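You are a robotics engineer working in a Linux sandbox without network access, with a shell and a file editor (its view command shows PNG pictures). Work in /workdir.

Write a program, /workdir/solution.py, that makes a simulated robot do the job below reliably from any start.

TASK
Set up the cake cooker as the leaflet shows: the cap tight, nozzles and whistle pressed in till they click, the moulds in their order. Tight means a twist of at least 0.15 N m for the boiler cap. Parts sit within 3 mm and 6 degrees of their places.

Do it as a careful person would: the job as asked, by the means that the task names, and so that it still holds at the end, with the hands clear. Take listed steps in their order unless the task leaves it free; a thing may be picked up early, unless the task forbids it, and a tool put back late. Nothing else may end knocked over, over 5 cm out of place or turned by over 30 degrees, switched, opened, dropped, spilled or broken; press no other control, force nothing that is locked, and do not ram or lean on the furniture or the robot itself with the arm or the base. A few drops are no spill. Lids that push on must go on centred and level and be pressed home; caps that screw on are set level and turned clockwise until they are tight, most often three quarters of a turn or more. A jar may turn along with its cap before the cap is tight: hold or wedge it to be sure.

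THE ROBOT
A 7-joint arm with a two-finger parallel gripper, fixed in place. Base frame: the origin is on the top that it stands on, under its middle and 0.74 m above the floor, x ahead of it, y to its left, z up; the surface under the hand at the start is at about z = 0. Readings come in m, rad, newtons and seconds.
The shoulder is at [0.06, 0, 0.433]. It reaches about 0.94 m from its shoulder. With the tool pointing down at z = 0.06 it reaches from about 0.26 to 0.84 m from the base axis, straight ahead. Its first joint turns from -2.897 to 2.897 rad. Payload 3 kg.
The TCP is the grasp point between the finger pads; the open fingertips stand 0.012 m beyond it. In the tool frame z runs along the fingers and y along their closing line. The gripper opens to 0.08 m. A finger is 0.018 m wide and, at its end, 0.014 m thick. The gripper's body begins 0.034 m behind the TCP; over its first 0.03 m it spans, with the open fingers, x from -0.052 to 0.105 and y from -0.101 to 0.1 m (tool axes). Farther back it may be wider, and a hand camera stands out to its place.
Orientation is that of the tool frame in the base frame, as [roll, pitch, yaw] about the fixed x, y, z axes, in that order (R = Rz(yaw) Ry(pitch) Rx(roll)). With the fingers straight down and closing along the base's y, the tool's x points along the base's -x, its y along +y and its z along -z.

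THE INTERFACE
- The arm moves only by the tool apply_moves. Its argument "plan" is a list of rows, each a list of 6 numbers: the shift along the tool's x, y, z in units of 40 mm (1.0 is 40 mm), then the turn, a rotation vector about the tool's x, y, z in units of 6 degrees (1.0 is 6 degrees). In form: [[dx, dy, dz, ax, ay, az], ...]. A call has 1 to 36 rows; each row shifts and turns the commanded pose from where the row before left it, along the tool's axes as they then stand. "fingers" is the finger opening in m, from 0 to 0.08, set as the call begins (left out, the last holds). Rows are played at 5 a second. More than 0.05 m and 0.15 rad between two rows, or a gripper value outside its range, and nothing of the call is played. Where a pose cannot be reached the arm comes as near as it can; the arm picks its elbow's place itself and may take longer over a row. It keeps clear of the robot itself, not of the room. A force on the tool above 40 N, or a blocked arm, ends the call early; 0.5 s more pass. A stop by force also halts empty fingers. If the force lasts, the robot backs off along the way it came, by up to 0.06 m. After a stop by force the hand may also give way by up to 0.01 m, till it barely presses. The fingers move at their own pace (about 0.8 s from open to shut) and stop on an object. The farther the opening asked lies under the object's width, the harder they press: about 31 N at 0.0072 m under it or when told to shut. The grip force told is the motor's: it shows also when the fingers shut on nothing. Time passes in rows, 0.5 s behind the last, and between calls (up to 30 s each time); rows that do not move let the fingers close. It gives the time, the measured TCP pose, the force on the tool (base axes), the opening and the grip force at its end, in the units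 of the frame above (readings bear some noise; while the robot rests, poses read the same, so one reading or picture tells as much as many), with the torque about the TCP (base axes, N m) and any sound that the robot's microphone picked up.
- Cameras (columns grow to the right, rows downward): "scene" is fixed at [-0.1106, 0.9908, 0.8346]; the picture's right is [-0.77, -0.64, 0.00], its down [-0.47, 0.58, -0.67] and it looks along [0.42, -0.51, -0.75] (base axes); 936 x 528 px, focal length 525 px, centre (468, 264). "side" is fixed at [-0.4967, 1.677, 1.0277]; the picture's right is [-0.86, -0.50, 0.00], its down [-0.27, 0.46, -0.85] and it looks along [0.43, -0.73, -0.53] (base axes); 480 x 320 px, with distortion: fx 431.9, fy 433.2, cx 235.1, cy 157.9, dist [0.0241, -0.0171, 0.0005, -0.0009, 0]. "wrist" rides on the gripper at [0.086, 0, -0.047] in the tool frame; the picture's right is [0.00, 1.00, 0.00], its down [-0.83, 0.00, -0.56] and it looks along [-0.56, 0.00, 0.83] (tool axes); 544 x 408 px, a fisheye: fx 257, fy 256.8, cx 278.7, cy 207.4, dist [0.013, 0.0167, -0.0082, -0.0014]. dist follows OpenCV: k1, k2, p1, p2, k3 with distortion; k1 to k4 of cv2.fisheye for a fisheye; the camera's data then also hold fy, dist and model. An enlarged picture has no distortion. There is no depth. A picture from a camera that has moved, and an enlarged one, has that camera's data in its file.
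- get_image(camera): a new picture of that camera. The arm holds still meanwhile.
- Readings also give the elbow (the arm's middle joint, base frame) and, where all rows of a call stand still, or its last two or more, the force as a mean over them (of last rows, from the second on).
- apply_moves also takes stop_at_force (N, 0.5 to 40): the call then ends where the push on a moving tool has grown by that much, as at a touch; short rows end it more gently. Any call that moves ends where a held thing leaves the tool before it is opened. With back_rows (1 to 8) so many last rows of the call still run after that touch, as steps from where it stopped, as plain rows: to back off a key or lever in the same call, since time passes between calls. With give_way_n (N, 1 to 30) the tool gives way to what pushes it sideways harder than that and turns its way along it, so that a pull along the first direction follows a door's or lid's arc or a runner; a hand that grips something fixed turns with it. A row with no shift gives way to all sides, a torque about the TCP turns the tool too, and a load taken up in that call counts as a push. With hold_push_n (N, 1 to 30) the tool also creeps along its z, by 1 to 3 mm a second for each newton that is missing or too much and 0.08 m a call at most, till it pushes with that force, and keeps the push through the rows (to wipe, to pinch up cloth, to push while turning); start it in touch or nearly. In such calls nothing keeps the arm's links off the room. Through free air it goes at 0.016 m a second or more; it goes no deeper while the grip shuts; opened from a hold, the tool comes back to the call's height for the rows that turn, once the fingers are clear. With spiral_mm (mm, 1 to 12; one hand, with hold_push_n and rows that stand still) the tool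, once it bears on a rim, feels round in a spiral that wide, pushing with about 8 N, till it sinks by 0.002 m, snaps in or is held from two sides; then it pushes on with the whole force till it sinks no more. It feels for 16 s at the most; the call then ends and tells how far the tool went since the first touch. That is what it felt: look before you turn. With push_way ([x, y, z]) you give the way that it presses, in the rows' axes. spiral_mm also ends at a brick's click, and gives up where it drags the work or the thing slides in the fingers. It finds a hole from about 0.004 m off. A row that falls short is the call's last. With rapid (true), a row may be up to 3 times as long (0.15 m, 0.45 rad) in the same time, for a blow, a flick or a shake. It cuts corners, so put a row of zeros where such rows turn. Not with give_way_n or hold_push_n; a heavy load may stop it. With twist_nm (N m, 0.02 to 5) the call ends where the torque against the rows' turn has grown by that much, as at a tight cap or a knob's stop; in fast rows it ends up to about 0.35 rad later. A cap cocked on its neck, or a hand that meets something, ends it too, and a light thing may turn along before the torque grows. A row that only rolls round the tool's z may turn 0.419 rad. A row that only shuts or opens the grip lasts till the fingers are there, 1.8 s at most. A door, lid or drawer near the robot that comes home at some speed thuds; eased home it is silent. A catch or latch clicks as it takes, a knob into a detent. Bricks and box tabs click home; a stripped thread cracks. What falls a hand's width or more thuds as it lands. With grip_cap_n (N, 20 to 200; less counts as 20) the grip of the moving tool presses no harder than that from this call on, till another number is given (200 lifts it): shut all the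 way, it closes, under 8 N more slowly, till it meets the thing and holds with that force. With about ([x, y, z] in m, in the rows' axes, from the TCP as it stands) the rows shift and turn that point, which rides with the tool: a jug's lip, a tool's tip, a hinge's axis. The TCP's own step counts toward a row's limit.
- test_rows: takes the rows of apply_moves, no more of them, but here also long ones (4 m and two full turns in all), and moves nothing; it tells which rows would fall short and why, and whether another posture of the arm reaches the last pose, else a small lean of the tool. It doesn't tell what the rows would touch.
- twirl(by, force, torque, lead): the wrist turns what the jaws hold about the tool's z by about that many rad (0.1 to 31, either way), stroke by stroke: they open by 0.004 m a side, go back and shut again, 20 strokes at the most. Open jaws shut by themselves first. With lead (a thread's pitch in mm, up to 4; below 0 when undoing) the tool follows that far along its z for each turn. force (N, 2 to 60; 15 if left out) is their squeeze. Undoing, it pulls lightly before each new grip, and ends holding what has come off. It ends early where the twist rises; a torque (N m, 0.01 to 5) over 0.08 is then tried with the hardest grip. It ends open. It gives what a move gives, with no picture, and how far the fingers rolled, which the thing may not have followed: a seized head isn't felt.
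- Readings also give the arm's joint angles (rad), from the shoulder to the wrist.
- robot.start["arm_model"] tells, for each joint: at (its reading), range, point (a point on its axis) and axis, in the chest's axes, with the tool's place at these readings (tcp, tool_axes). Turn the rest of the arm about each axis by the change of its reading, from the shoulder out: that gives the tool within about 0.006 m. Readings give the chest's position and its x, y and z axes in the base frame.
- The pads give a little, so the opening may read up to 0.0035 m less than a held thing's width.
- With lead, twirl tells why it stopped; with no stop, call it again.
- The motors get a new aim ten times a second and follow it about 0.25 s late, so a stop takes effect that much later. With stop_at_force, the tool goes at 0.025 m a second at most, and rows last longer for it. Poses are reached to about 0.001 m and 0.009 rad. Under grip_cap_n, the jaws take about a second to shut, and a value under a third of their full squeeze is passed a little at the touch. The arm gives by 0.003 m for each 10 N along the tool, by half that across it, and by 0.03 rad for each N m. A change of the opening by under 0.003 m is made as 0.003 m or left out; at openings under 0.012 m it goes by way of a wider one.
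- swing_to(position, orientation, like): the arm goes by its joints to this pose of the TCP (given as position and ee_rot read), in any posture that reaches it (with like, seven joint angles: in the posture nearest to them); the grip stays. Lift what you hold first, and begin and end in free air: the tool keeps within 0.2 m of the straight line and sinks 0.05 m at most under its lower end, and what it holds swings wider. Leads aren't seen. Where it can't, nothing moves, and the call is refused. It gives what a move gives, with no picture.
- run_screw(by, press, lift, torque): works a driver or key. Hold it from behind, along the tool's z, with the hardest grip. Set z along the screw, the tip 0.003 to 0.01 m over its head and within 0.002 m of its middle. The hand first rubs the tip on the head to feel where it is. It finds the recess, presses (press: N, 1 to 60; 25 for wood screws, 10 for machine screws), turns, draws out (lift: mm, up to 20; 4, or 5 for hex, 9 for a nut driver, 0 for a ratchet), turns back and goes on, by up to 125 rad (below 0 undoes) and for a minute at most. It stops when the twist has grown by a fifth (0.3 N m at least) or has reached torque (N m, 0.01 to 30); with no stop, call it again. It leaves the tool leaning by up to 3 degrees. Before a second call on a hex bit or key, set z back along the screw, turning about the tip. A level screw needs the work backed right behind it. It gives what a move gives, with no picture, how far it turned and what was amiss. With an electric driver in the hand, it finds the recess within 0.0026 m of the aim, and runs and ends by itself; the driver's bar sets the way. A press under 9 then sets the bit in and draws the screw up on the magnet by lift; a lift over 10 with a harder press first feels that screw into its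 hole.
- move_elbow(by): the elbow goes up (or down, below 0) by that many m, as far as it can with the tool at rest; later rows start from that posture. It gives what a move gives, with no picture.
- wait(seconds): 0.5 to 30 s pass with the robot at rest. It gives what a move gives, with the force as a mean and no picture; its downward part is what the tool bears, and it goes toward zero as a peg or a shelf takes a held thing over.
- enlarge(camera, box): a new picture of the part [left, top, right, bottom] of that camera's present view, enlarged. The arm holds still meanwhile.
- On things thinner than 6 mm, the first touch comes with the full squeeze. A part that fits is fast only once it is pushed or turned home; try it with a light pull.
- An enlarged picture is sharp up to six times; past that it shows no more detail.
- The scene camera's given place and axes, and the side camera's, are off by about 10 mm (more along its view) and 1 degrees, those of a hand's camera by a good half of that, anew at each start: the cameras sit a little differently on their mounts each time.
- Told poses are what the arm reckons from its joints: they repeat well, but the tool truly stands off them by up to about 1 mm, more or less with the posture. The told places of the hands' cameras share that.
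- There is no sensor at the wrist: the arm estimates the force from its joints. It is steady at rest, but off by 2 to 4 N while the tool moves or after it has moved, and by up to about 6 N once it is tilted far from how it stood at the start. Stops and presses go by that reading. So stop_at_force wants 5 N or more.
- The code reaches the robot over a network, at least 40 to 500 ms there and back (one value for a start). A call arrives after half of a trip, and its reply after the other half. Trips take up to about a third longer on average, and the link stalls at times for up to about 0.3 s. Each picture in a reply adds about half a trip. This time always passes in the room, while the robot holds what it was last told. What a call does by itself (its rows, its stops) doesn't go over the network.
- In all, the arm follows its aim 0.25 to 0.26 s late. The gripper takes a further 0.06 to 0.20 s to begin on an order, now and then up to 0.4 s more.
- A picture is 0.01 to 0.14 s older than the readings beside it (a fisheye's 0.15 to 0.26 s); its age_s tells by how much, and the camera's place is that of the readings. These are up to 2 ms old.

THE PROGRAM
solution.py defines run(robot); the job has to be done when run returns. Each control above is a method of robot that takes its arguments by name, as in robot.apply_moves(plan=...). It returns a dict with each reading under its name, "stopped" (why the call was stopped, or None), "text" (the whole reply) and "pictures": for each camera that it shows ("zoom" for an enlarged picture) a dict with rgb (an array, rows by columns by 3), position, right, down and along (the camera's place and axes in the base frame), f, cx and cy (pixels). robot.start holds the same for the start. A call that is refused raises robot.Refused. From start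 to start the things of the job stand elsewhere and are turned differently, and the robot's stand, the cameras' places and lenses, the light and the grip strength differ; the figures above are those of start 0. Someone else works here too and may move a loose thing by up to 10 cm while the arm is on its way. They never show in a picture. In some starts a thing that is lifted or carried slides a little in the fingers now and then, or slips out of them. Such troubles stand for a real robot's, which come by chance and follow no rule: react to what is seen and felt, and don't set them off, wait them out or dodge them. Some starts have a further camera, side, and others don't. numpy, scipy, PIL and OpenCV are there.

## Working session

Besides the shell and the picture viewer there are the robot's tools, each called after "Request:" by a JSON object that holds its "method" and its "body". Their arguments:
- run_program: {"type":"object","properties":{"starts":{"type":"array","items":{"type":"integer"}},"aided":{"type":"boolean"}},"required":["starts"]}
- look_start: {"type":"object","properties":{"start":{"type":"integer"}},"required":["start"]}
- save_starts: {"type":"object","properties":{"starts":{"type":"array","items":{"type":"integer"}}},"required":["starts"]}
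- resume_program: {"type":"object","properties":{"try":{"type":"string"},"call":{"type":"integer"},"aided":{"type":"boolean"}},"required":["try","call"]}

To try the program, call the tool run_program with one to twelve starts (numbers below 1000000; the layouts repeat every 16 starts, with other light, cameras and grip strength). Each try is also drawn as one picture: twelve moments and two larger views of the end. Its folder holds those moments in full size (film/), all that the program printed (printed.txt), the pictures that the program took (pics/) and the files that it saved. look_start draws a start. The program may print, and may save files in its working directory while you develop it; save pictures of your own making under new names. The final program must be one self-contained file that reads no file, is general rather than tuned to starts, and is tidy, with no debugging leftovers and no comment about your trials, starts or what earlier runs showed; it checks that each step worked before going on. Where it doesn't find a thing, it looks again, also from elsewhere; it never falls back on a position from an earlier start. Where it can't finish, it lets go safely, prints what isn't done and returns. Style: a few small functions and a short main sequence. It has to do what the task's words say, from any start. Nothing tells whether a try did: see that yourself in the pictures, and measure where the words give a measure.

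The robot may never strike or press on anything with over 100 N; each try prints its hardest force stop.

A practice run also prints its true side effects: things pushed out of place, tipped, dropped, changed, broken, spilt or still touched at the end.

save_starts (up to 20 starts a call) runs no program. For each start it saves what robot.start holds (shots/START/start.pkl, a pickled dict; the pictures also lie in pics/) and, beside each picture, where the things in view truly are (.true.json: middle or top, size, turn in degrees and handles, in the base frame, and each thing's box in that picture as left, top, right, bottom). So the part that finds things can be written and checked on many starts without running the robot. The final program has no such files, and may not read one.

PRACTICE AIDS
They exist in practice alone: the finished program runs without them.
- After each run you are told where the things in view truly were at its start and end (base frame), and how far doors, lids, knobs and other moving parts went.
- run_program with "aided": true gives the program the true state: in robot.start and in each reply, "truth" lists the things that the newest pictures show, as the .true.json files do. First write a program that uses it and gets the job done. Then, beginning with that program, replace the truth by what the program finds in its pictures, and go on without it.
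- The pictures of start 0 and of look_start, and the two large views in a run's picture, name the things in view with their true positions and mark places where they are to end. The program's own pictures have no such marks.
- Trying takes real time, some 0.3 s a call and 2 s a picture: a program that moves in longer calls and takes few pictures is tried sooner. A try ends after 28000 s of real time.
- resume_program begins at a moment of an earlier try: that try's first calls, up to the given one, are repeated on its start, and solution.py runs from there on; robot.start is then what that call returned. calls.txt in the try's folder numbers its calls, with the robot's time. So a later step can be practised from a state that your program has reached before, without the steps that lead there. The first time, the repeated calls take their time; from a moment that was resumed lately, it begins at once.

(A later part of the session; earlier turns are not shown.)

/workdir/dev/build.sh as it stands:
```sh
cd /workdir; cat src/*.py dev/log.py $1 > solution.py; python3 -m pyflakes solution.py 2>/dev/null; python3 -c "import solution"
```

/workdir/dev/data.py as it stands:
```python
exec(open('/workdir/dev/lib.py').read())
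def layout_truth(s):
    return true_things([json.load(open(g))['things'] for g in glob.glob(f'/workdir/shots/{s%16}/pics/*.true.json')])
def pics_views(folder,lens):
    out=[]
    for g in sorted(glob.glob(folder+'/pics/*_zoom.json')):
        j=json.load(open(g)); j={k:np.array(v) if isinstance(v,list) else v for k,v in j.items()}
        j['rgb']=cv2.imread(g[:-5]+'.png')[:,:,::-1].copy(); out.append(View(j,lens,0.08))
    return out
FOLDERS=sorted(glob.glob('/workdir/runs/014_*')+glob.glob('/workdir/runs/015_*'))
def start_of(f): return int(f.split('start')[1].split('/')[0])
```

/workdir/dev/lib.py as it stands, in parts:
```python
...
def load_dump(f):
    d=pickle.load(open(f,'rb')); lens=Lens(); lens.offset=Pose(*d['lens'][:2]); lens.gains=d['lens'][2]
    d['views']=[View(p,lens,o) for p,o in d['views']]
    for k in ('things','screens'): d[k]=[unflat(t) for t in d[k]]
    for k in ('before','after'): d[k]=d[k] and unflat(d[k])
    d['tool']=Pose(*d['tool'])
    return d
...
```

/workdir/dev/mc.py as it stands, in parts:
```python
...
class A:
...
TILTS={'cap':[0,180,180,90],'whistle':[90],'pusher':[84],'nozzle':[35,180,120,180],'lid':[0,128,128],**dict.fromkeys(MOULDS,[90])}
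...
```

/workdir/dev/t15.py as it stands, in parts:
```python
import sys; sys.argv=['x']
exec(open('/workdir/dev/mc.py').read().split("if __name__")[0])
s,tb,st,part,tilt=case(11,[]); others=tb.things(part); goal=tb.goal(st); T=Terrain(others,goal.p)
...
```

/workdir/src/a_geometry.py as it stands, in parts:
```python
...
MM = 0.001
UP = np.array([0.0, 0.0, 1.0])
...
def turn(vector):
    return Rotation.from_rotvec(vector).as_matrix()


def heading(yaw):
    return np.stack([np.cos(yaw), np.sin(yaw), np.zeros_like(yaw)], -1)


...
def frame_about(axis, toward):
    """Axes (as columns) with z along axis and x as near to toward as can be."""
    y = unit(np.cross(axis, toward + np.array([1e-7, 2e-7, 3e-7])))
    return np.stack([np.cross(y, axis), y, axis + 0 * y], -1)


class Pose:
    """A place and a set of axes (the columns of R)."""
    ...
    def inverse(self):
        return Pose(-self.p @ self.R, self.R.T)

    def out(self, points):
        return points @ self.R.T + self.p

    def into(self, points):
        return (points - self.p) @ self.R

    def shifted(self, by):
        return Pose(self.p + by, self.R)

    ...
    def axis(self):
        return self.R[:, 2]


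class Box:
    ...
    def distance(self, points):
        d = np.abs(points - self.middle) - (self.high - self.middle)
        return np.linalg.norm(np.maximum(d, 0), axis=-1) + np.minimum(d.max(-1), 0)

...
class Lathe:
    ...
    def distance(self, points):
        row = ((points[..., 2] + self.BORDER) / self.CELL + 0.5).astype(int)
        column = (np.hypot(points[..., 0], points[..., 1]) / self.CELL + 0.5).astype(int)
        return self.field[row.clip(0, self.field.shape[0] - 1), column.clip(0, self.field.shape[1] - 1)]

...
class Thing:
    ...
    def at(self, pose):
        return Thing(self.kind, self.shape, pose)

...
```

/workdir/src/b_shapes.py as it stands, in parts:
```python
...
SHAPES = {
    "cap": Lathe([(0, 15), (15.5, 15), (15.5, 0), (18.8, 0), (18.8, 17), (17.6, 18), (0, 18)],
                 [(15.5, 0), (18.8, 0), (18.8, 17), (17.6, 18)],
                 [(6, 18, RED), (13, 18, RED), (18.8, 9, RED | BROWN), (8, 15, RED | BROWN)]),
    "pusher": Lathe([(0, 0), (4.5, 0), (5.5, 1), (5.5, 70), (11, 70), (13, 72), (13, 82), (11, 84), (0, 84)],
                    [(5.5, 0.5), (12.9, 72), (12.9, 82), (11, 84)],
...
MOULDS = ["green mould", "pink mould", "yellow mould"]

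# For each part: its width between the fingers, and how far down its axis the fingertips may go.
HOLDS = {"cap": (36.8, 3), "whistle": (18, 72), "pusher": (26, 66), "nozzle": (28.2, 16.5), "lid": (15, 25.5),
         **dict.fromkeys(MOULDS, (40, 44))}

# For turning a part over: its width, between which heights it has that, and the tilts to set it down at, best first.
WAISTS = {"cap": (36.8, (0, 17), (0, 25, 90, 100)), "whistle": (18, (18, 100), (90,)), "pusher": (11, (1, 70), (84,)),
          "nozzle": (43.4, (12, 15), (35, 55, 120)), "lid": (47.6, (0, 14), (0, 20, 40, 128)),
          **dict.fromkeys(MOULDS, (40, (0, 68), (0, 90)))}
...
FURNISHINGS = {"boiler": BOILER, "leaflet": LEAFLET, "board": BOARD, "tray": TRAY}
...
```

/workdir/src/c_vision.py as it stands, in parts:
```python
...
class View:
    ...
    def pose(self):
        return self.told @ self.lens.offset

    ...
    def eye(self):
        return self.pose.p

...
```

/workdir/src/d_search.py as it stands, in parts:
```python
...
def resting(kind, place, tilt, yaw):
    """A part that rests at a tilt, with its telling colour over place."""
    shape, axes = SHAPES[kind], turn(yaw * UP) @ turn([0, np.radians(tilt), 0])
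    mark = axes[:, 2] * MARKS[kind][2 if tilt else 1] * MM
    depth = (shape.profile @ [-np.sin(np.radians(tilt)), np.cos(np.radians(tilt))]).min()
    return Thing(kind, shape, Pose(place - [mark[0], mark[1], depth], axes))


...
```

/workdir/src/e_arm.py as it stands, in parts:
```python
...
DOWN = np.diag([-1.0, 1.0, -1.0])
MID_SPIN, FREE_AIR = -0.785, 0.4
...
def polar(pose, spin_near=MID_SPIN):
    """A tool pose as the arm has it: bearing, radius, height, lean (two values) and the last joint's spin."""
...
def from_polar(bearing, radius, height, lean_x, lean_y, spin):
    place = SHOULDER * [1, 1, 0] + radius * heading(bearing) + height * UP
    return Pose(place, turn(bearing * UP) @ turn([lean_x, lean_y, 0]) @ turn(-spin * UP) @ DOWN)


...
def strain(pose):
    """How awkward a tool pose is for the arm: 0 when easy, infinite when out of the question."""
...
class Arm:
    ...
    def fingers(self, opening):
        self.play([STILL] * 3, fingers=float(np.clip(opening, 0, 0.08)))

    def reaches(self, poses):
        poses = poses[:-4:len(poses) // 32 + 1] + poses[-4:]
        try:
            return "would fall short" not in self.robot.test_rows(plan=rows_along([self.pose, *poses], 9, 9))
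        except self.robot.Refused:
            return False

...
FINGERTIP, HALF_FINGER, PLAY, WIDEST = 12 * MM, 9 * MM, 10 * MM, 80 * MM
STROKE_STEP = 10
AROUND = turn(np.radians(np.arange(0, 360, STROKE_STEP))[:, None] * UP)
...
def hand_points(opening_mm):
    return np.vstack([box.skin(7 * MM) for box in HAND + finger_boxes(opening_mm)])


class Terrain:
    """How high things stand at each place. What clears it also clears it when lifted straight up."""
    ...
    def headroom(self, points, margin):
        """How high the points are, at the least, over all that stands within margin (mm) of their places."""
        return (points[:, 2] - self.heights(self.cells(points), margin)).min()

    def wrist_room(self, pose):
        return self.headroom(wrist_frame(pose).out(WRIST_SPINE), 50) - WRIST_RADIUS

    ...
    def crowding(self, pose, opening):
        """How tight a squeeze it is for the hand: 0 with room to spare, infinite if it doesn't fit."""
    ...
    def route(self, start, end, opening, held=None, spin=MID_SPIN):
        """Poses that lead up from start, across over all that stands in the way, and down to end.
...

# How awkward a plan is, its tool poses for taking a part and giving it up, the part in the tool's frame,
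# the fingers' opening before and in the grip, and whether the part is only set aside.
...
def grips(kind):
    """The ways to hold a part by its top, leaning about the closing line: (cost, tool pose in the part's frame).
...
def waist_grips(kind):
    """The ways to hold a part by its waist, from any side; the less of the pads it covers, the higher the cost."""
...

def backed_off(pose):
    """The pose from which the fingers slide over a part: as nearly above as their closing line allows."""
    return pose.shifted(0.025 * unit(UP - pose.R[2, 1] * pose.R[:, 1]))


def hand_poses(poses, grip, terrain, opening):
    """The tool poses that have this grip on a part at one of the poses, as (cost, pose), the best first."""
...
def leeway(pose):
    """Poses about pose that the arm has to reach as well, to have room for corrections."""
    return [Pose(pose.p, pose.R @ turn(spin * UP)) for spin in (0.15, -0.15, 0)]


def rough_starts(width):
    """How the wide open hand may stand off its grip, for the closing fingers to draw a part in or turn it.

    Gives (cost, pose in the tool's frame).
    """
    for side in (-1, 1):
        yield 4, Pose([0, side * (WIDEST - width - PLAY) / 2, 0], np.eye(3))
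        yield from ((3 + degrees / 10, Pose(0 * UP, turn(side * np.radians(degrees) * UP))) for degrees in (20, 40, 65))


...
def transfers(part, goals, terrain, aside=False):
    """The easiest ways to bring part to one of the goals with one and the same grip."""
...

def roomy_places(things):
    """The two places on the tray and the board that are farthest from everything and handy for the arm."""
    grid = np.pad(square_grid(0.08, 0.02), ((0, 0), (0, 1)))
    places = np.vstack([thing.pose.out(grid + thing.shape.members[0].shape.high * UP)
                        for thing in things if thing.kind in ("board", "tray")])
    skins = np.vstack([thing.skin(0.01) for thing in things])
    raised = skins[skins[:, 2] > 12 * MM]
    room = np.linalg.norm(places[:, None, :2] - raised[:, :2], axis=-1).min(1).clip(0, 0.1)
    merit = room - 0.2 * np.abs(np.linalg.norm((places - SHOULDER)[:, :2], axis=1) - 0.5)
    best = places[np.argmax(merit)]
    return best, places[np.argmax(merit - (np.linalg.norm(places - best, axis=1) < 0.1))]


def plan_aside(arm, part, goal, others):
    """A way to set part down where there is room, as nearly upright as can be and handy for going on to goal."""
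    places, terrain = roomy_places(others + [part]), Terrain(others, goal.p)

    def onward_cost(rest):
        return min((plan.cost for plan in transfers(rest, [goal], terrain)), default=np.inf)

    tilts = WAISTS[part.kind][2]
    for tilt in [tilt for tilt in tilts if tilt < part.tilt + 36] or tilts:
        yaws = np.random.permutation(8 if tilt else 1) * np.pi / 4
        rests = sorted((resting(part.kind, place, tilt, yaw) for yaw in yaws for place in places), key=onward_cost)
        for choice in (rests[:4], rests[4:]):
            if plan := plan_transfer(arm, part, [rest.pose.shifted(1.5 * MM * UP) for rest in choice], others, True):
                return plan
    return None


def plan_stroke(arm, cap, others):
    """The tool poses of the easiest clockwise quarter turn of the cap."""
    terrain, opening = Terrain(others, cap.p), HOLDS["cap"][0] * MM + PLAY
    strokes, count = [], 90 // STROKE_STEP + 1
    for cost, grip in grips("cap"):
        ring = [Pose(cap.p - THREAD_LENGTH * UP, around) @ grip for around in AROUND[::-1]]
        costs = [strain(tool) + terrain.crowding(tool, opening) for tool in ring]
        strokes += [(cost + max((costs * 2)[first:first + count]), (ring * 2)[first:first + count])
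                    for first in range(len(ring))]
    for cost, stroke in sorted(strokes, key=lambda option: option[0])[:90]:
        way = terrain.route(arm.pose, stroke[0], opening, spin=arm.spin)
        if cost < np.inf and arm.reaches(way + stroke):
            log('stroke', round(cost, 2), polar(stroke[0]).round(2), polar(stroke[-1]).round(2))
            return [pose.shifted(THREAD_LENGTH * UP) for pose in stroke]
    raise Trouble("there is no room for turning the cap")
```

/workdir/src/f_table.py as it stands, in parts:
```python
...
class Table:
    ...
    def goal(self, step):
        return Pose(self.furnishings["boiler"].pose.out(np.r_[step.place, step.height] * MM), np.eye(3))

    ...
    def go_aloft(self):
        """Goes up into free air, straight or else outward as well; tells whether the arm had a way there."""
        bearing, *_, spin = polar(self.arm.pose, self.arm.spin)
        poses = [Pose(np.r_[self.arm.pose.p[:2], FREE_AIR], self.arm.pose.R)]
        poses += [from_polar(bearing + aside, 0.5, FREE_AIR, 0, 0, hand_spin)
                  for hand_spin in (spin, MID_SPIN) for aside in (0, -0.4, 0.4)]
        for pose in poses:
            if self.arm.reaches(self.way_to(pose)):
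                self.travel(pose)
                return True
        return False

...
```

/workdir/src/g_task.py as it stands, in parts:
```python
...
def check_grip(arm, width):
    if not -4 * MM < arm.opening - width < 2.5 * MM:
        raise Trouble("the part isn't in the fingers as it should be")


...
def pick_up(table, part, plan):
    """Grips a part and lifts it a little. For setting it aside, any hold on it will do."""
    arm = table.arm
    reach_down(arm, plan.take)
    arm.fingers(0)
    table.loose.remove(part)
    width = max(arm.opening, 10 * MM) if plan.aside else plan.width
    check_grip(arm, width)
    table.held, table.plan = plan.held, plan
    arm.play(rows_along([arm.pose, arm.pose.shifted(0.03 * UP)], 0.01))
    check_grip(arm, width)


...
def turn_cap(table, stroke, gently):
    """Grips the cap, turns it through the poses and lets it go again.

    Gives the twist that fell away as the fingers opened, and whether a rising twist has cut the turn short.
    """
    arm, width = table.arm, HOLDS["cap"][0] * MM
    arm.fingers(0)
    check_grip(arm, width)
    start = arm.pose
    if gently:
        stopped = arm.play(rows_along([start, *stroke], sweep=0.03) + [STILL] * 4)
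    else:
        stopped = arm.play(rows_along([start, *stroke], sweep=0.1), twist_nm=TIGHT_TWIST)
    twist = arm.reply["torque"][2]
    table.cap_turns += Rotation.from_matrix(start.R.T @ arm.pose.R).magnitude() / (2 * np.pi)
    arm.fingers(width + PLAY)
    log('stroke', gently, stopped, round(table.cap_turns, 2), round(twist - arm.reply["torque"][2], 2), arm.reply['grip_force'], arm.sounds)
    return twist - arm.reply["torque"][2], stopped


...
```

```bash
cd /workdir; awk '/STEP lid/{n++} n>=1' runs/023_start163/log.txt | grep -v -E "dump|^      \. |verify" | cut -c1-150 | head -24; echo; grep -n -A14 -B8 "TROUBLE no grip" runs/023_start170/log.txt | grep -v dump | cut -c1-200; cat dev/mc.py
```

```text
   STEP lid t 673.7 cpu 41
   plan lid False 2.53 [0.48 0.22 0.04 0.63 0.31 1.12] [1.13 0.42 0.2  0.02 0.7  0.03] 0.025
   examine lid [ 0.3  -0.16  0.11] tilt 0.0 0.0 belief 0.86
   TROUBLE the part isn't in the fingers as it should be [0.251 0.1   0.044] t 692.7
   untwist [ 0.9 -1.1 -0.8  2.8 -0.1  1.5  1.2] [0.252 0.099 0.399]
   look about [0.251 0.1   0.044]
   found lid [0.1985 0.1142 0.0218] 0 0.83 False
   STEP lid t 722.4 cpu 45
   plan lid False 1.36 [0.11 0.19 0.04 0.02 0.52 0.04] [1.13 0.42 0.2  0.01 0.52 0.03] 0.025
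   examine lid [ 0.11 -0.17 -0.06] tilt 0.0 0.0 belief 0.93
   examine lid [0.37 0.03 0.47] tilt 0.1 0.2 belief 0.78
   boiler [ 0.1  -0.11  0.  ] 0.72
   examine lid [-0.01  0.12  0.03] tilt 0.2 0.2 belief 0.78
   boiler [-0.12  0.04  0.  ] 0.72
   lowered True [0.5 1.2 0.7]
   examine lid [-0.06  0.49  0.37] tilt 0.0 0.3 belief 0.9
   STEP lid t 767.4 cpu 48
   plan lid False 1.14 [-0.3   0.2   0.04 -0.09  0.52 -0.18] [ 1.05  0.36  0.2  -0.12  0.51 -0.23] 0.025
   examine lid [ 0.38 -0.16  0.45] tilt 0.0 0.0 belief 0.92
   examine lid [0.69 0.07 0.16] tilt 0.3 0.5 belief 0.79
   boiler [ 0.01 -0.31 -0.  ] 0.61
   examine lid [-0.17  0.29  0.02] tilt 0.4 0.5 belief 0.79
   boiler [ 0.13  0.38 -0.  ] 0.6
   lowered True [-0.6 -0.4  0.7]

356-   lowered True [ 0.3 -1.4 10.8]
357-      . t=517.5 n=16 {'stop_at_force': 25} p=[0.2837, 0.1352, 0.1142] F=[-0.9, -1.2, 3.5] T=[-0.16, -0.08, -0.04] w=0.0275 q=[0.8, 0.3, -0.5, 3.0, -0.7, -0.2, 0.4] {'stopped': 'stopped in row 11: 
358-   pressed [ 0.1 -1.6  0.2] snap
359-      . t=519.9 n=3 {'fingers': 0.0375} p=[0.2837, 0.1351, 0.1143] F=[0.1, 2.2, 0.8] T=[-0.13, -0.05, -0.04] w=0.0375 q=[0.8, 0.3, -0.5, 3.0, -0.7, -0.2, 0.3] 
360-      . t=522.2 n=3  p=[0.2838, 0.1361, 0.174] F=[0.7, 1.3, 0.1] T=[-0.08, 0.03, -0.09] w=0.0375 q=[1.5, 0.4, -1.2, 2.7, -2.1, -0.4, 1.7] 
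362-   examine nozzle [-0.24 -0.77  0.34] tilt 0.0 0.5 belief 0.92
363-   STEP green mould t 522.2 cpu 33
364:   TROUBLE no grip on the green mould fits [0.284 0.136 0.174] t 522.2
365-      . t=770.1 n=2  p=[0.2837, 0.1362, 0.174] F=[0.4, 1.1, 0.0] T=[-0.12, 0.01, -0.09] w=0.0375 q=[1.5, 0.4, -1.2, 2.7, -2.1, -0.4, 1.7] 
366-      . t=771.7 n=3 {'fingers': 0.0475} p=[0.2837, 0.1362, 0.174] F=[0.4, 1.2, 0.0] T=[-0.13, 0.0, -0.09] w=0.0475 q=[1.5, 0.4, -1.2, 2.7, -2.1, -0.4, 1.7] 
367-      . t=773.2 n=3  p=[0.2831, 0.1366, 0.233] F=[0.5, 0.7, 0.0] T=[-0.17, 0.08, -0.1] w=0.0475 q=[1.9, 0.4, -1.6, 2.7, -2.4, -0.6, 2.1] 
368-   look about [ 0.38  -0.08   0.038]
369-      . t=778.3 n=3 {'fingers': 0.08} p=[0.2832, 0.1366, 0.233] F=[0.7, 0.6, -0.3] T=[-0.14, 0.08, -0.1] w=0.08 q=[1.9, 0.4, -1.6, 2.7, -2.4, -0.6, 2.1] 
370-      . t=784.2 n=3 {'fingers': 0.08} p=[0.2832, 0.1366, 0.233] F=[0.6, 0.6, -0.1] T=[-0.14, 0.08, -0.09] w=0.08 q=[1.9, 0.4, -1.6, 2.7, -2.4, -0.6, 2.1] 
371-      . t=789.6 n=1  p=[0.0794, 0.3673, 0.4442] F=[0.7, 0.1, 0.0] T=[0.02, -0.02, -0.04] w=0.08 q=[1.5, -0.6, 0.0, 2.6, 0.0, 1.1, 0.6] 
372-      . t=792.7 n=1  p=[0.2599, 0.309, 0.444] F=[-0.2, 0.2, 0.7] T=[-0.06, -0.06, -0.05] w=0.08 q=[1.0, -0.6, 0.0, 2.6, 0.0, 1.1, 0.6] 
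373-      . t=795.9 n=1  p=[0.3868, 0.1692, 0.4437] F=[0.1, 1.3, -0.1] T=[-0.22, -0.02, 0.06] w=0.08 q=[0.5, -0.6, 0.0, 2.6, 0.0, 1.1, 0.6] 
374-      . t=799.0 n=1  p=[0.4273, -0.016, 0.4439] F=[0.9, 0.2, 0.3] T=[0.04, -0.04, 0.02] w=0.08 q=[-0.0, -0.6, 0.0, 2.6, 0.0, 1.1, 0.6] 
375-      . t=802.2 n=1  p=[0.3708, -0.1962, 0.444] F=[1.8, 1.2, -0.3] T=[-0.04, 0.18, 0.02] w=0.08 q=[-0.6, -0.6, 0.0, 2.6, 0.0, 1.1, 0.6] 
376-      . t=805.2 n=1  p=[0.2326, -0.3251, 0.4444] F=[0.4, 1.0, 0.2] T=[-0.04, -0.02, -0.1] w=0.08 q=[-1.1, -0.6, -0.0, 2.6, -0.0, 1.1, 0.7] 
378-   found green mould [ 0.3795 -0.0794  0.0387] 0 0.82 False
# Monte Carlo of the planner on dropped parts: python3 dev/mc.py SEED0 N [kinds]
exec(open('/workdir/dev/data.py').read())
np.set_printoptions(suppress=True,linewidth=200,precision=3)
class A:
    pose=from_polar(0.7,0.5,0.3,0,0,-0.8); spin=-0.8
    def reaches(s,p): return True
TILTS={'cap':[0,180,180,90],'whistle':[90],'pusher':[84],'nozzle':[35,180,120,180],'lid':[0,128,128],**dict.fromkeys(MOULDS,[90])}
SETTLE={55:35,25:0,100:90,20:0,40:0}
def full_truth(s):
    T=layout_truth(s)
    for g in glob.glob(f'/workdir/runs/*_start*/d001_stock.pkl'):
        if int(g.split('start')[1].split('/')[0])%16==s and len([t for t in T if t.kind in FURNISHINGS])<4:
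            T+=[t for t in load_dump(g)['things'] if t.kind in FURNISHINGS and t.kind not in [u.kind for u in T]]
    return T
def case(seed,kinds):
    rng=np.random.default_rng(seed); s=int(rng.integers(16)); T=full_truth(s)
    tb=Table(A()); tb.furnishings={t.kind:t for t in T if t.kind in FURNISHINGS}; tb.loose=[t for t in T if t.kind in SHAPES]
    steps=[st for st in STEPS if not kinds or st.kind.split()[-1] in kinds]; target=steps[rng.integers(len(steps))]
    for st in STEPS:
        c=[p for p in tb.loose if p.kind==st.kind]
        if not c: return None
        p=min(c,key=lambda p:np.linalg.norm(p.middle-tb.goal(st).p)); tb.loose.remove(p)
        if st==target: break
        tb.mount(st,tb.goal(st)); tb.fastened.add(st)
    tilt=int(rng.choice(TILTS[st.kind]))
    for _ in range(200):
        pl=p.middle+(tb.goal(st).p-p.middle)*rng.random()**2+rng.normal(0,0.035,3); pl[2]=floor_under(pl,tb.things())
        part=resting(st.kind,pl,tilt,rng.random()*6.283); sk=part.skin(0.004)
        if all(t.distance(sk).min()>-0.7*MM for t in tb.things()) and all(abs(floor_under(q,tb.things())-pl[2])<0.02 for q in sk[::40]) and ROBOT_STAND.distance(sk).min()>0: break
    tb.loose.append(part)
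    return s,tb,st,part,tilt
if __name__=='__main__':
  for seed in (range(int(sys.argv[1]),int(sys.argv[1])+int(sys.argv[2])) if ',' not in sys.argv[1] else eval(sys.argv[1])):
    c=case(seed,sys.argv[3:])
    if not c: continue
    s,tb,st,part,tilt=c; out=[]; t0=time.time(); where=part.middle; ok='FAIL'
    for _ in range(7):
        try: step,q,plan=choose(tb)
        except Trouble as e: out.append(str(e)); break
        tb.loose.remove(q); out.append(f"{'*' if q is part else q.kind[:4]}{'a' if plan.aside else 'd'}{plan.cost:.1f}{'R' if plan.opening>plan.width+0.012 else ''}")
        if not plan.aside:
            tb.mount(step,tb.goal(step)); tb.fastened.add(step)
            if q is part: ok='ok'; break
        else:
            m=q.at(plan.give@plan.held.pose); t=min(WAISTS[q.kind][2]+(q.tilt,),key=lambda t:abs(t-m.tilt)); t=SETTLE.get(t,t)
            pl=m.pose.out(UP*MARKS[q.kind][2 if t else 1]*MM); pl[2]=floor_under(pl,tb.things()); n=resting(q.kind,pl,t,np.arctan2(m.pose.axis[1],m.pose.axis[0])); tb.loose.append(n); out[-1]+=f'>{t:.0f}'
            if q is part: part=n
    print(ok,seed,'L',s,st.kind,tilt,where,' '.join(out),f'{time.time()-t0:.0f}s',flush=True)
```

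```bash
cd /workdir && ls runs/023_start163/film | head -20; grep -n "test_rows" runs/023_start170/calls.txt | wc -l; sed -n 1,3p runs/023_start170/calls.txt | cut -c1-200
```

```text
00_0s.png
01_42s.png
02_95s.png
03_133s.png
04_193s.png
05_301s.png
06_414s.png
07_635s.png
08_744s.png
09_871s.png
10_1097s.png
11_1232s.png
512
1 0.2 s test_rows
2 1.5 s apply_moves
3 2.8 s apply_moves
```

```bash
cd /workdir && grep -n "dump.*stock" runs/023_start163/log.txt | head -4; cat > dev/t13.py <<'EOF'
exec(open('/workdir/dev/data.py').read())
np.set_printoptions(suppress=True,linewidth=200,precision=3)
d=load_dump(sorted(glob.glob('/workdir/runs/023_start163/d*stock.pkl'))[3])
things=[t for t in d['things'] if t.kind in FURNISHINGS]
part=resting('lid',np.array([0.1985,0.1135,0.004]),0,0)
terrain=Terrain(things)
import collections
for name,holds,w in (('top',grips('lid'),15),('waist',waist_grips('lid'),47.6)):
    why=collections.Counter(); best=[]
    for cost,grip in holds:
        axes = frame_about(part.pose.axis, UP) @ AROUND
        for tool in map(Pose, part.pose.p + axes @ grip.p, axes @ grip.R):
            if tool.axis[2]>-0.4: why['flat']+=1; continue
            s=strain(tool); hr=terrain.headroom(tool.out(hand_points(round(w+10))),2); wr=terrain.wrist_room(tool)
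            k=('strain' if s==np.inf else '')+(' hand' if hr<0.0015 else '')+(' wrist' if wr<0.006 else ''); why[k]+=1
            if hr>0.0015 and s<np.inf: best.append((round(wr,3),round(s,2),polar(tool).round(2)))
            if k=='': print(name,'ok',cost,s,terrain.crowding(tool,(w+10)*MM),polar(tool))
    print(name,why); print(*sorted(best,key=lambda b:-b[0])[:5],sep='\n')
EOF
OMP_NUM_THREADS=1 python3 dev/t13.py | head -40
```

```text
23:   dump 1 stock
511:   dump 57 stock
596:   dump 70 stock
614:   dump 71 stock
top Counter({'strain hand': 911, 'flat': 432, ' hand': 179, ' hand wrist': 165, 'strain hand wrist': 149})

waist Counter({'flat': 4104, 'strain hand': 1328, 'strain hand wrist': 528, ' hand wrist': 434, ' hand': 158})
```

View /workdir/runs/023_start163/film/10_1097s.png

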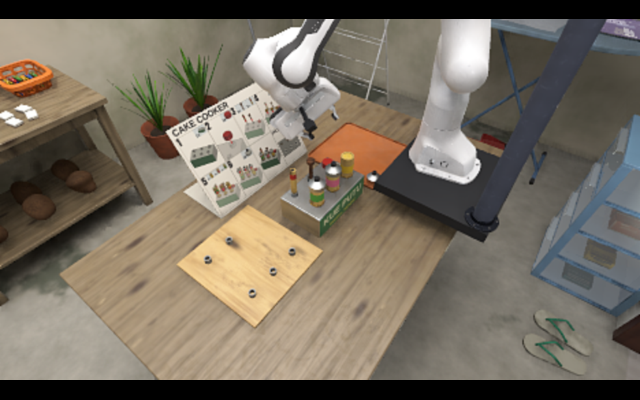

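```bash
cd /workdir && cp -r src dev/src_0350 && python3 - <<'EOF'
p='src/e_arm.py'; s=open(p).read()
a=s.index("# How awkward a plan is"); b=s.index("def backed_off")
s=s[:a]+'''# How awkward a hold is, the tool's pose in the part's frame, and the fingers' opening before and in the grip.
Hold = collections.namedtuple("Hold", "cost grip opening width")

# How awkward a plan is, its tool poses for taking a part and giving it up, the part in the tool's frame,
# the fingers' opening before and in the grip, and whether the part is only set aside.
Plan = collections.namedtuple("Plan", "cost take give held opening width aside")


@functools.cache
def top_holds(kind):
    """The ways to hold a part by its top, leaning about the closing line.

    A lean that lowers the camera costs more, as it spoils the view of the part's place.
    """
    (width, lowest), holds = np.array(TOPS[kind]) * MM, []
    for degrees, shallow in itertools.product((0, 10, 20, 30, 40, 50, 60, 75, 90), (0, 4 * MM, 9 * MM)):
        for lean in {np.radians(degrees), -np.radians(degrees)}:
            axes = turn([0, lean, 0]) @ DOWN
            height = lowest + (FINGERTIP - shallow) * np.cos(lean) + HALF_FINGER * abs(np.sin(lean))
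            cost = lean ** 2 * (1 if lean > 0 else 3) + shallow / (4 * MM)
            holds.append(Hold(cost, Pose(height * UP - shallow * axes[:, 2], axes), width + PLAY, width))
    return holds


def hand_gap(kind, grip, opening):
    """How near the hand comes to a part."""
    return SHAPES[kind].distance(grip.out(hand_points(round(opening / MM)))).min()


@functools.cache
def waist_holds(kind):
    """The ways to hold a part by its waist, from any side; the less of the pads it covers, the higher the cost."""
    width, (low, high), holds = WAISTS[kind][0] * MM, WAISTS[kind][1], []
    waist = np.linspace(low, high, 60)[:, None] * MM * UP
    for shallow, off_middle in itertools.product((0, 4, 7, 10), (0, -15, 15) if high - low > 50 else (0,)):
        for axes in turn(np.radians(np.arange(-180, 180, 7.5))[:, None] * [0, 1, 0]) @ DOWN:
            grip = Pose(waist.mean(0) + (off_middle * UP - shallow * axes[:, 2]) * MM, axes)
            across, _, along = grip.into(waist).T
            bite = np.minimum(HALF_FINGER - np.abs(across), FINGERTIP - along).max()
            if bite > 3.5 * MM and hand_gap(kind, grip, width + 3 * MM) > 0:
                holds.append(Hold(shallow / 4 + abs(off_middle) / 30, grip, width + PLAY, width))
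    return holds


@functools.cache
def rough_holds(kind):
    """Holds for tight places: the hand may stand off the part's middle, or be rolled or skewed against it."""
    changes = [(0, Pose(0 * UP, np.eye(3)))]
    for side in (-1, 1):
        changes += [(2 + mm / 10, Pose([0, side * mm * MM, 0], np.eye(3))) for mm in (10, 20)]
        changes += [(2 + tilt / 8, Pose(0 * UP, turn([side * np.radians(tilt), 0, 0]))) for tilt in (8, 16, 28)]
        changes += [(2 + skew / 25, Pose(0 * UP, turn(side * np.radians(skew) * UP))) for skew in (20, 40, 65, 90)]
    skin, holds = SHAPES[kind].skin(2 * MM), []
    for hold, (roughness, change) in itertools.product(top_holds(kind) + waist_holds(kind)[::2], changes):
        grip = hold.grip @ change
        across, between, along = grip.into(skin).T
        swept, pinched = (between[(np.abs(across) < HALF_FINGER) & (along < FINGERTIP + depth * MM)] for depth in (1, -3.5))
        if len(pinched) and np.ptp(pinched) > max(np.ptp(swept) - 5 * MM, 0.8 * hold.width):
            opening = 2 * np.abs(swept).max() + PLAY
            if opening <= WIDEST and hand_gap(kind, grip, opening) > 2 * MM:
                holds.append(Hold(hold.cost + roughness, grip, opening, np.ptp(pinched)))
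    return sorted(holds, key=lambda hold: hold.cost)


'''+s[b:]
a=s.index("def rough_starts"); b=s.index("def roomy_places")
s=s[:a]+'''def transfers(part, goals, terrain, holds):
    """The easiest ways to bring part to one of the goals with one and the same of its holds."""
    plans = []
    for cost, grip, opening, width in holds(part.kind):
        limit = plans[-1].cost if len(plans) == 80 else np.inf
        takes = hand_poses([part.pose], grip, terrain, opening)[:4] if cost < limit else []
        takes = [(a, take) for a, take in takes if cost + a < limit and terrain.crowding(take, width) < np.inf]
        gives = hand_poses(goals, grip, terrain, opening)[:4] if takes else []
        for (a, take), (b, give) in itertools.product(takes, gives):
            total = cost + a + b + 0.05 * abs(polar(take)[5] - polar(give)[5])
            plans.append(Plan(total, take, give, part.at(grip.inverse()), opening, width, holds is not top_holds))
        plans = sorted(plans, key=lambda plan: plan.cost)[:80]
    return plans


def plan_transfer(arm, part, goals, terrain, holds):
    """The easiest of the transfers that the arm reaches; None if there is none."""
    @functools.cache
    def way_to(take, opening):
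        way = terrain.route(arm.pose, take, opening, spin=arm.spin) + leeway(take)
        return way if arm.reaches(way) else None

    for plan in transfers(part, goals, terrain, holds):
        way = way_to(plan.take, plan.opening)
        onward = terrain.route(plan.take, plan.give.shifted(0.03 * UP), plan.width, plan.held) + leeway(plan.give)
        if way and arm.reaches(way + onward):
            log('plan', part.kind, plan.aside, round(plan.cost, 2), polar(plan.take).round(2), polar(plan.give).round(2), round(plan.opening, 3), holds.__name__)
            return plan
    return None


def plan_direct(arm, part, goal, others):
    return plan_transfer(arm, part, [goal], Terrain(others, goal.p), top_holds)


'''+s[b:]
a=s.index("def plan_aside"); b=s.index("def plan_stroke")
s=s[:a]+'''def plan_aside(arm, part, goal, others):
    """A way to set part down where there is room and it is handy for going on to goal.

    It is set down as nearly upright as can be; out of a tight place, it is moved just as it lies.
    """
    places, terrain, at_goal = roomy_places(others + [part]), Terrain(others), Terrain(others, goal.p)

    def onward_cost(rest):
        return min((plan.cost for plan in transfers(rest, [goal], at_goal, top_holds)), default=np.inf)

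    tilts = WAISTS[part.kind][2]
    options = [(waist_holds, tilt) for tilt in [tilt for tilt in tilts if tilt < part.tilt + 36] or tilts]
    for holds, tilt in options + [(rough_holds, part.tilt if part.tilt > 5 else tilts[0])]:
        yaws = np.random.permutation(8 if tilt else 1) * np.pi / 4
        rests = sorted((resting(part.kind, place, tilt, yaw) for yaw in yaws for place in places), key=onward_cost)
        poses = [rest.pose.shifted(1.5 * MM * UP) for rest in rests]
        for goals in filter(None, (poses[:4], poses[4:])):
            if plan := plan_transfer(arm, part, goals, terrain, holds):
                return plan
    return None


'''+s[b:]
s=s.replace('''    terrain, opening = Terrain(others, cap.p), HOLDS["cap"][0] * MM + PLAY
    strokes, count = [], 90 // STROKE_STEP + 1
    for cost, grip in grips("cap"):
''','''    terrain, strokes, count = Terrain(others, cap.p), [], 90 // STROKE_STEP + 1
    for cost, grip, opening, _ in top_holds("cap"):
''')
s=s.replace("stroke[0], opening, spin=arm.spin)","stroke[0], CAP_WIDTH + PLAY, spin=arm.spin)")
open(p,'w').write(s)
p='src/b_shapes.py'; s=open(p).read()
s=s.replace('HOLDS = {"cap"','TOPS = {"cap"').replace('''         **dict.fromkeys(MOULDS, (40, 44))}''','''        **dict.fromkeys(MOULDS, (40, 44))}
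CAP_WIDTH = TOPS["cap"][0] * MM''')
s=s.replace("# For each part: its width between the fingers, and how far","# For holding a part by its top: its width between the fingers, and how far")
open(p,'w').write(s)
p='src/g_task.py'; s=open(p).read()
s=s.replace('''    arm, width = table.arm, HOLDS["cap"][0] * MM
    arm.fingers(0)
    check_grip(arm, width)''','''    arm = table.arm
    arm.fingers(0)
    check_grip(arm, CAP_WIDTH)''').replace("    arm.fingers(width + PLAY)\n    log('stroke'","    arm.fingers(CAP_WIDTH + PLAY)\n    log('stroke'").replace('HOLDS["cap"][0] * MM + PLAY','CAP_WIDTH + PLAY')
open(p,'w').write(s)
p='src/f_table.py'; s=open(p).read()
s=s.replace('''        """Goes up into free air, straight or else outward as well; tells whether the arm had a way there."""''','''        """Goes up into free air, straight or else outward and leaning; tells whether the arm had a way there."""''')
s=s.replace('''        poses += [from_polar(bearing + aside, 0.5, FREE_AIR, 0, 0, hand_spin)
                  for hand_spin in (spin, MID_SPIN) for aside in (0, -0.4, 0.4)]''','''        poses += [from_polar(bearing + aside, radius, FREE_AIR, 0, lean, hand_spin)
                  for radius, lean in ((0.5, 0), (0.6, -0.5), (0.65, -0.9))
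                  for hand_spin in (spin, MID_SPIN) for aside in (0, -0.4, 0.4)]''')
open(p,'w').write(s)
EOF
grep -n "HOLDS\|grips(" src/*.py dev/mc.py; sh dev/build.sh
python3 - <<'EOF'
p='/workdir/dev/mc.py'; s=open(p).read()
s=s.replace("""    tilt=int(rng.choice(TILTS[st.kind]))
""","""    tilt=int(rng.choice(TILTS[st.kind]))
    if MOVED: tilt={'whistle':90,'pusher':84,'nozzle':35}.get(st.kind,0)
""").replace("""rng.normal(0,0.035,3); pl[2]""","""rng.normal(0,0.035,3)
        if MOVED: pl=p.middle+heading(rng.random()*6.283)*rng.uniform(0.04,0.1)
        pl[2]""").replace("def full_truth","MOVED=os.environ.get('MOVED')\ndef full_truth").replace("plan.opening>plan.width+0.012","plan.aside and all(not np.allclose(h.grip.inverse().R,plan.held.pose.R) or not np.allclose(h.grip.inverse().p,plan.held.pose.p) for h in waist_holds(q.kind))")
open(p,'w').write(s)
EOF
cat > dev/t13.py <<'EOF'
exec(open('/workdir/dev/mc.py').read().split("if __name__")[0])
for k in SHAPES:
    t0=time.time(); print(k,len(top_holds(k)),len(waist_holds(k)),len(rough_holds(k)),round(time.time()-t0,1))
def log(*a): print(*a)
d=load_dump(sorted(glob.glob('/workdir/runs/023_start163/d*stock.pkl'))[3])
things=[t for t in d['things'] if t.kind in FURNISHINGS]
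part=resting('lid',np.array([0.1985,0.1135,0.004]),0,0)
t0=time.time(); print(plan_aside(A(),part,Pose([0.238,0.234,0.157],np.eye(3)),things) is not None,time.time()-t0)
for run,kind,pl,tilt in (('021_start115','cap',(0.427,0.2537,0),180),):
    d=load_dump(sorted(glob.glob(f'/workdir/runs/{run}/d*stock.pkl'))[1])
    things=[t for t in d['things'] if t.kind!=kind]; part=resting(kind,np.array(pl),tilt,0)
    t0=time.time(); print(plan_aside(A(),part,Pose([0.238,0.234,0.157],np.eye(3)),things) is not None,time.time()-t0)
EOF
OMP_NUM_THREADS=1 python3 dev/t13.py
```

```text
cap 51 182 2258 0.8
pusher 51 354 3591 1.4
whistle 51 359 3597 1.4
nozzle 51 145 1465 0.6
lid 51 182 1986 0.8
green mould 51 392 3372 1.5
pink mould 51 392 3372 1.5
yellow mould 51 392 3372 1.5
plan lid True 11.95 [0.62 0.17 0.04 0.93 0.49 1.09] [0.2  0.34 0.04 0.89 0.55 1.01] 0.045 rough_holds
True 16.5346941947937
plan cap True 6.81 [0.6  0.45 0.02 0.26 0.04 1.06] [1.09 0.59 0.03 0.13 0.23 0.16] 0.049 rough_holds
True 19.557573318481445
```

```bash
cd /workdir; export OMP_NUM_THREADS=1; (MOVED=1 timeout 560 python3 dev/mc.py 1000 150 > dev/mc_a.txt 2>&1 &) ; timeout 560 python3 dev/mc.py 2000 150 > dev/mc_b.txt 2>&1; sleep 3; for f in a b; do echo "$f: $(grep -c ^ok dev/mc_$f.txt) ok of $(wc -l < dev/mc_$f.txt)"; grep -E "FAIL|R|Error" dev/mc_$f.txt | cut -c1-200; done
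```

```text
a: 148 ok of 150
ok 1009 L 11 cap 0 [0.363 0.234 0.009] *a5.8R>0 *d0.2 16s
FAIL 1046 L 0 whistle 90 [0.334 0.823 0.018] pushd0.2 no grip on the whistle fits 13s
FAIL 1126 L 3 pusher 84 [0.468 0.766 0.01 ] no grip on the pusher fits 11s
b: 32 ok of 34
ok 2005 L 4 yellow mould 90 [0.374 0.14  0.024] *a4.5R>90 *d3.9 12s
FAIL 2009 L 14 pusher 84 [0.445 0.316 0.01 ] no grip on the pusher fits 10s
ok 2010 L 12 pusher 84 [ 0.606 -0.016  0.019] *a5.7R>84 *d4.6 14s
ok 2011 L 11 yellow mould 90 [0.429 0.325 0.02 ] *a7.3R>90 *d4.0 10s
FAIL 2021 L 12 lid 128 [ 0.254 -0.114  0.016] lidd0.8 lidd0.4 no grip on the lid fits 30s
ok 2023 L 7 whistle 90 [0.323 0.493 0.018] pushd2.2 *a6.9R>90 *d6.8 10s
ok 2024 L 3 yellow mould 90 [0.443 0.276 0.02 ] *a7.6R>90 *d4.4 8s
ok 2025 L 7 lid 128 [0.201 0.058 0.02 ] *a6.4R>128 *a0.3>128 *a6.1>0 *d0.1 79s
ok 2026 L 13 pusher 84 [0.234 0.61  0.019] *a3.1R>84 *d4.6 9s
ok 2031 L 9 nozzle 180 [0.288 0.363 0.099] nozzd0.5 *a11.0R>180 *a1.6>120 *a11.9>35 *d1.3 49s
```

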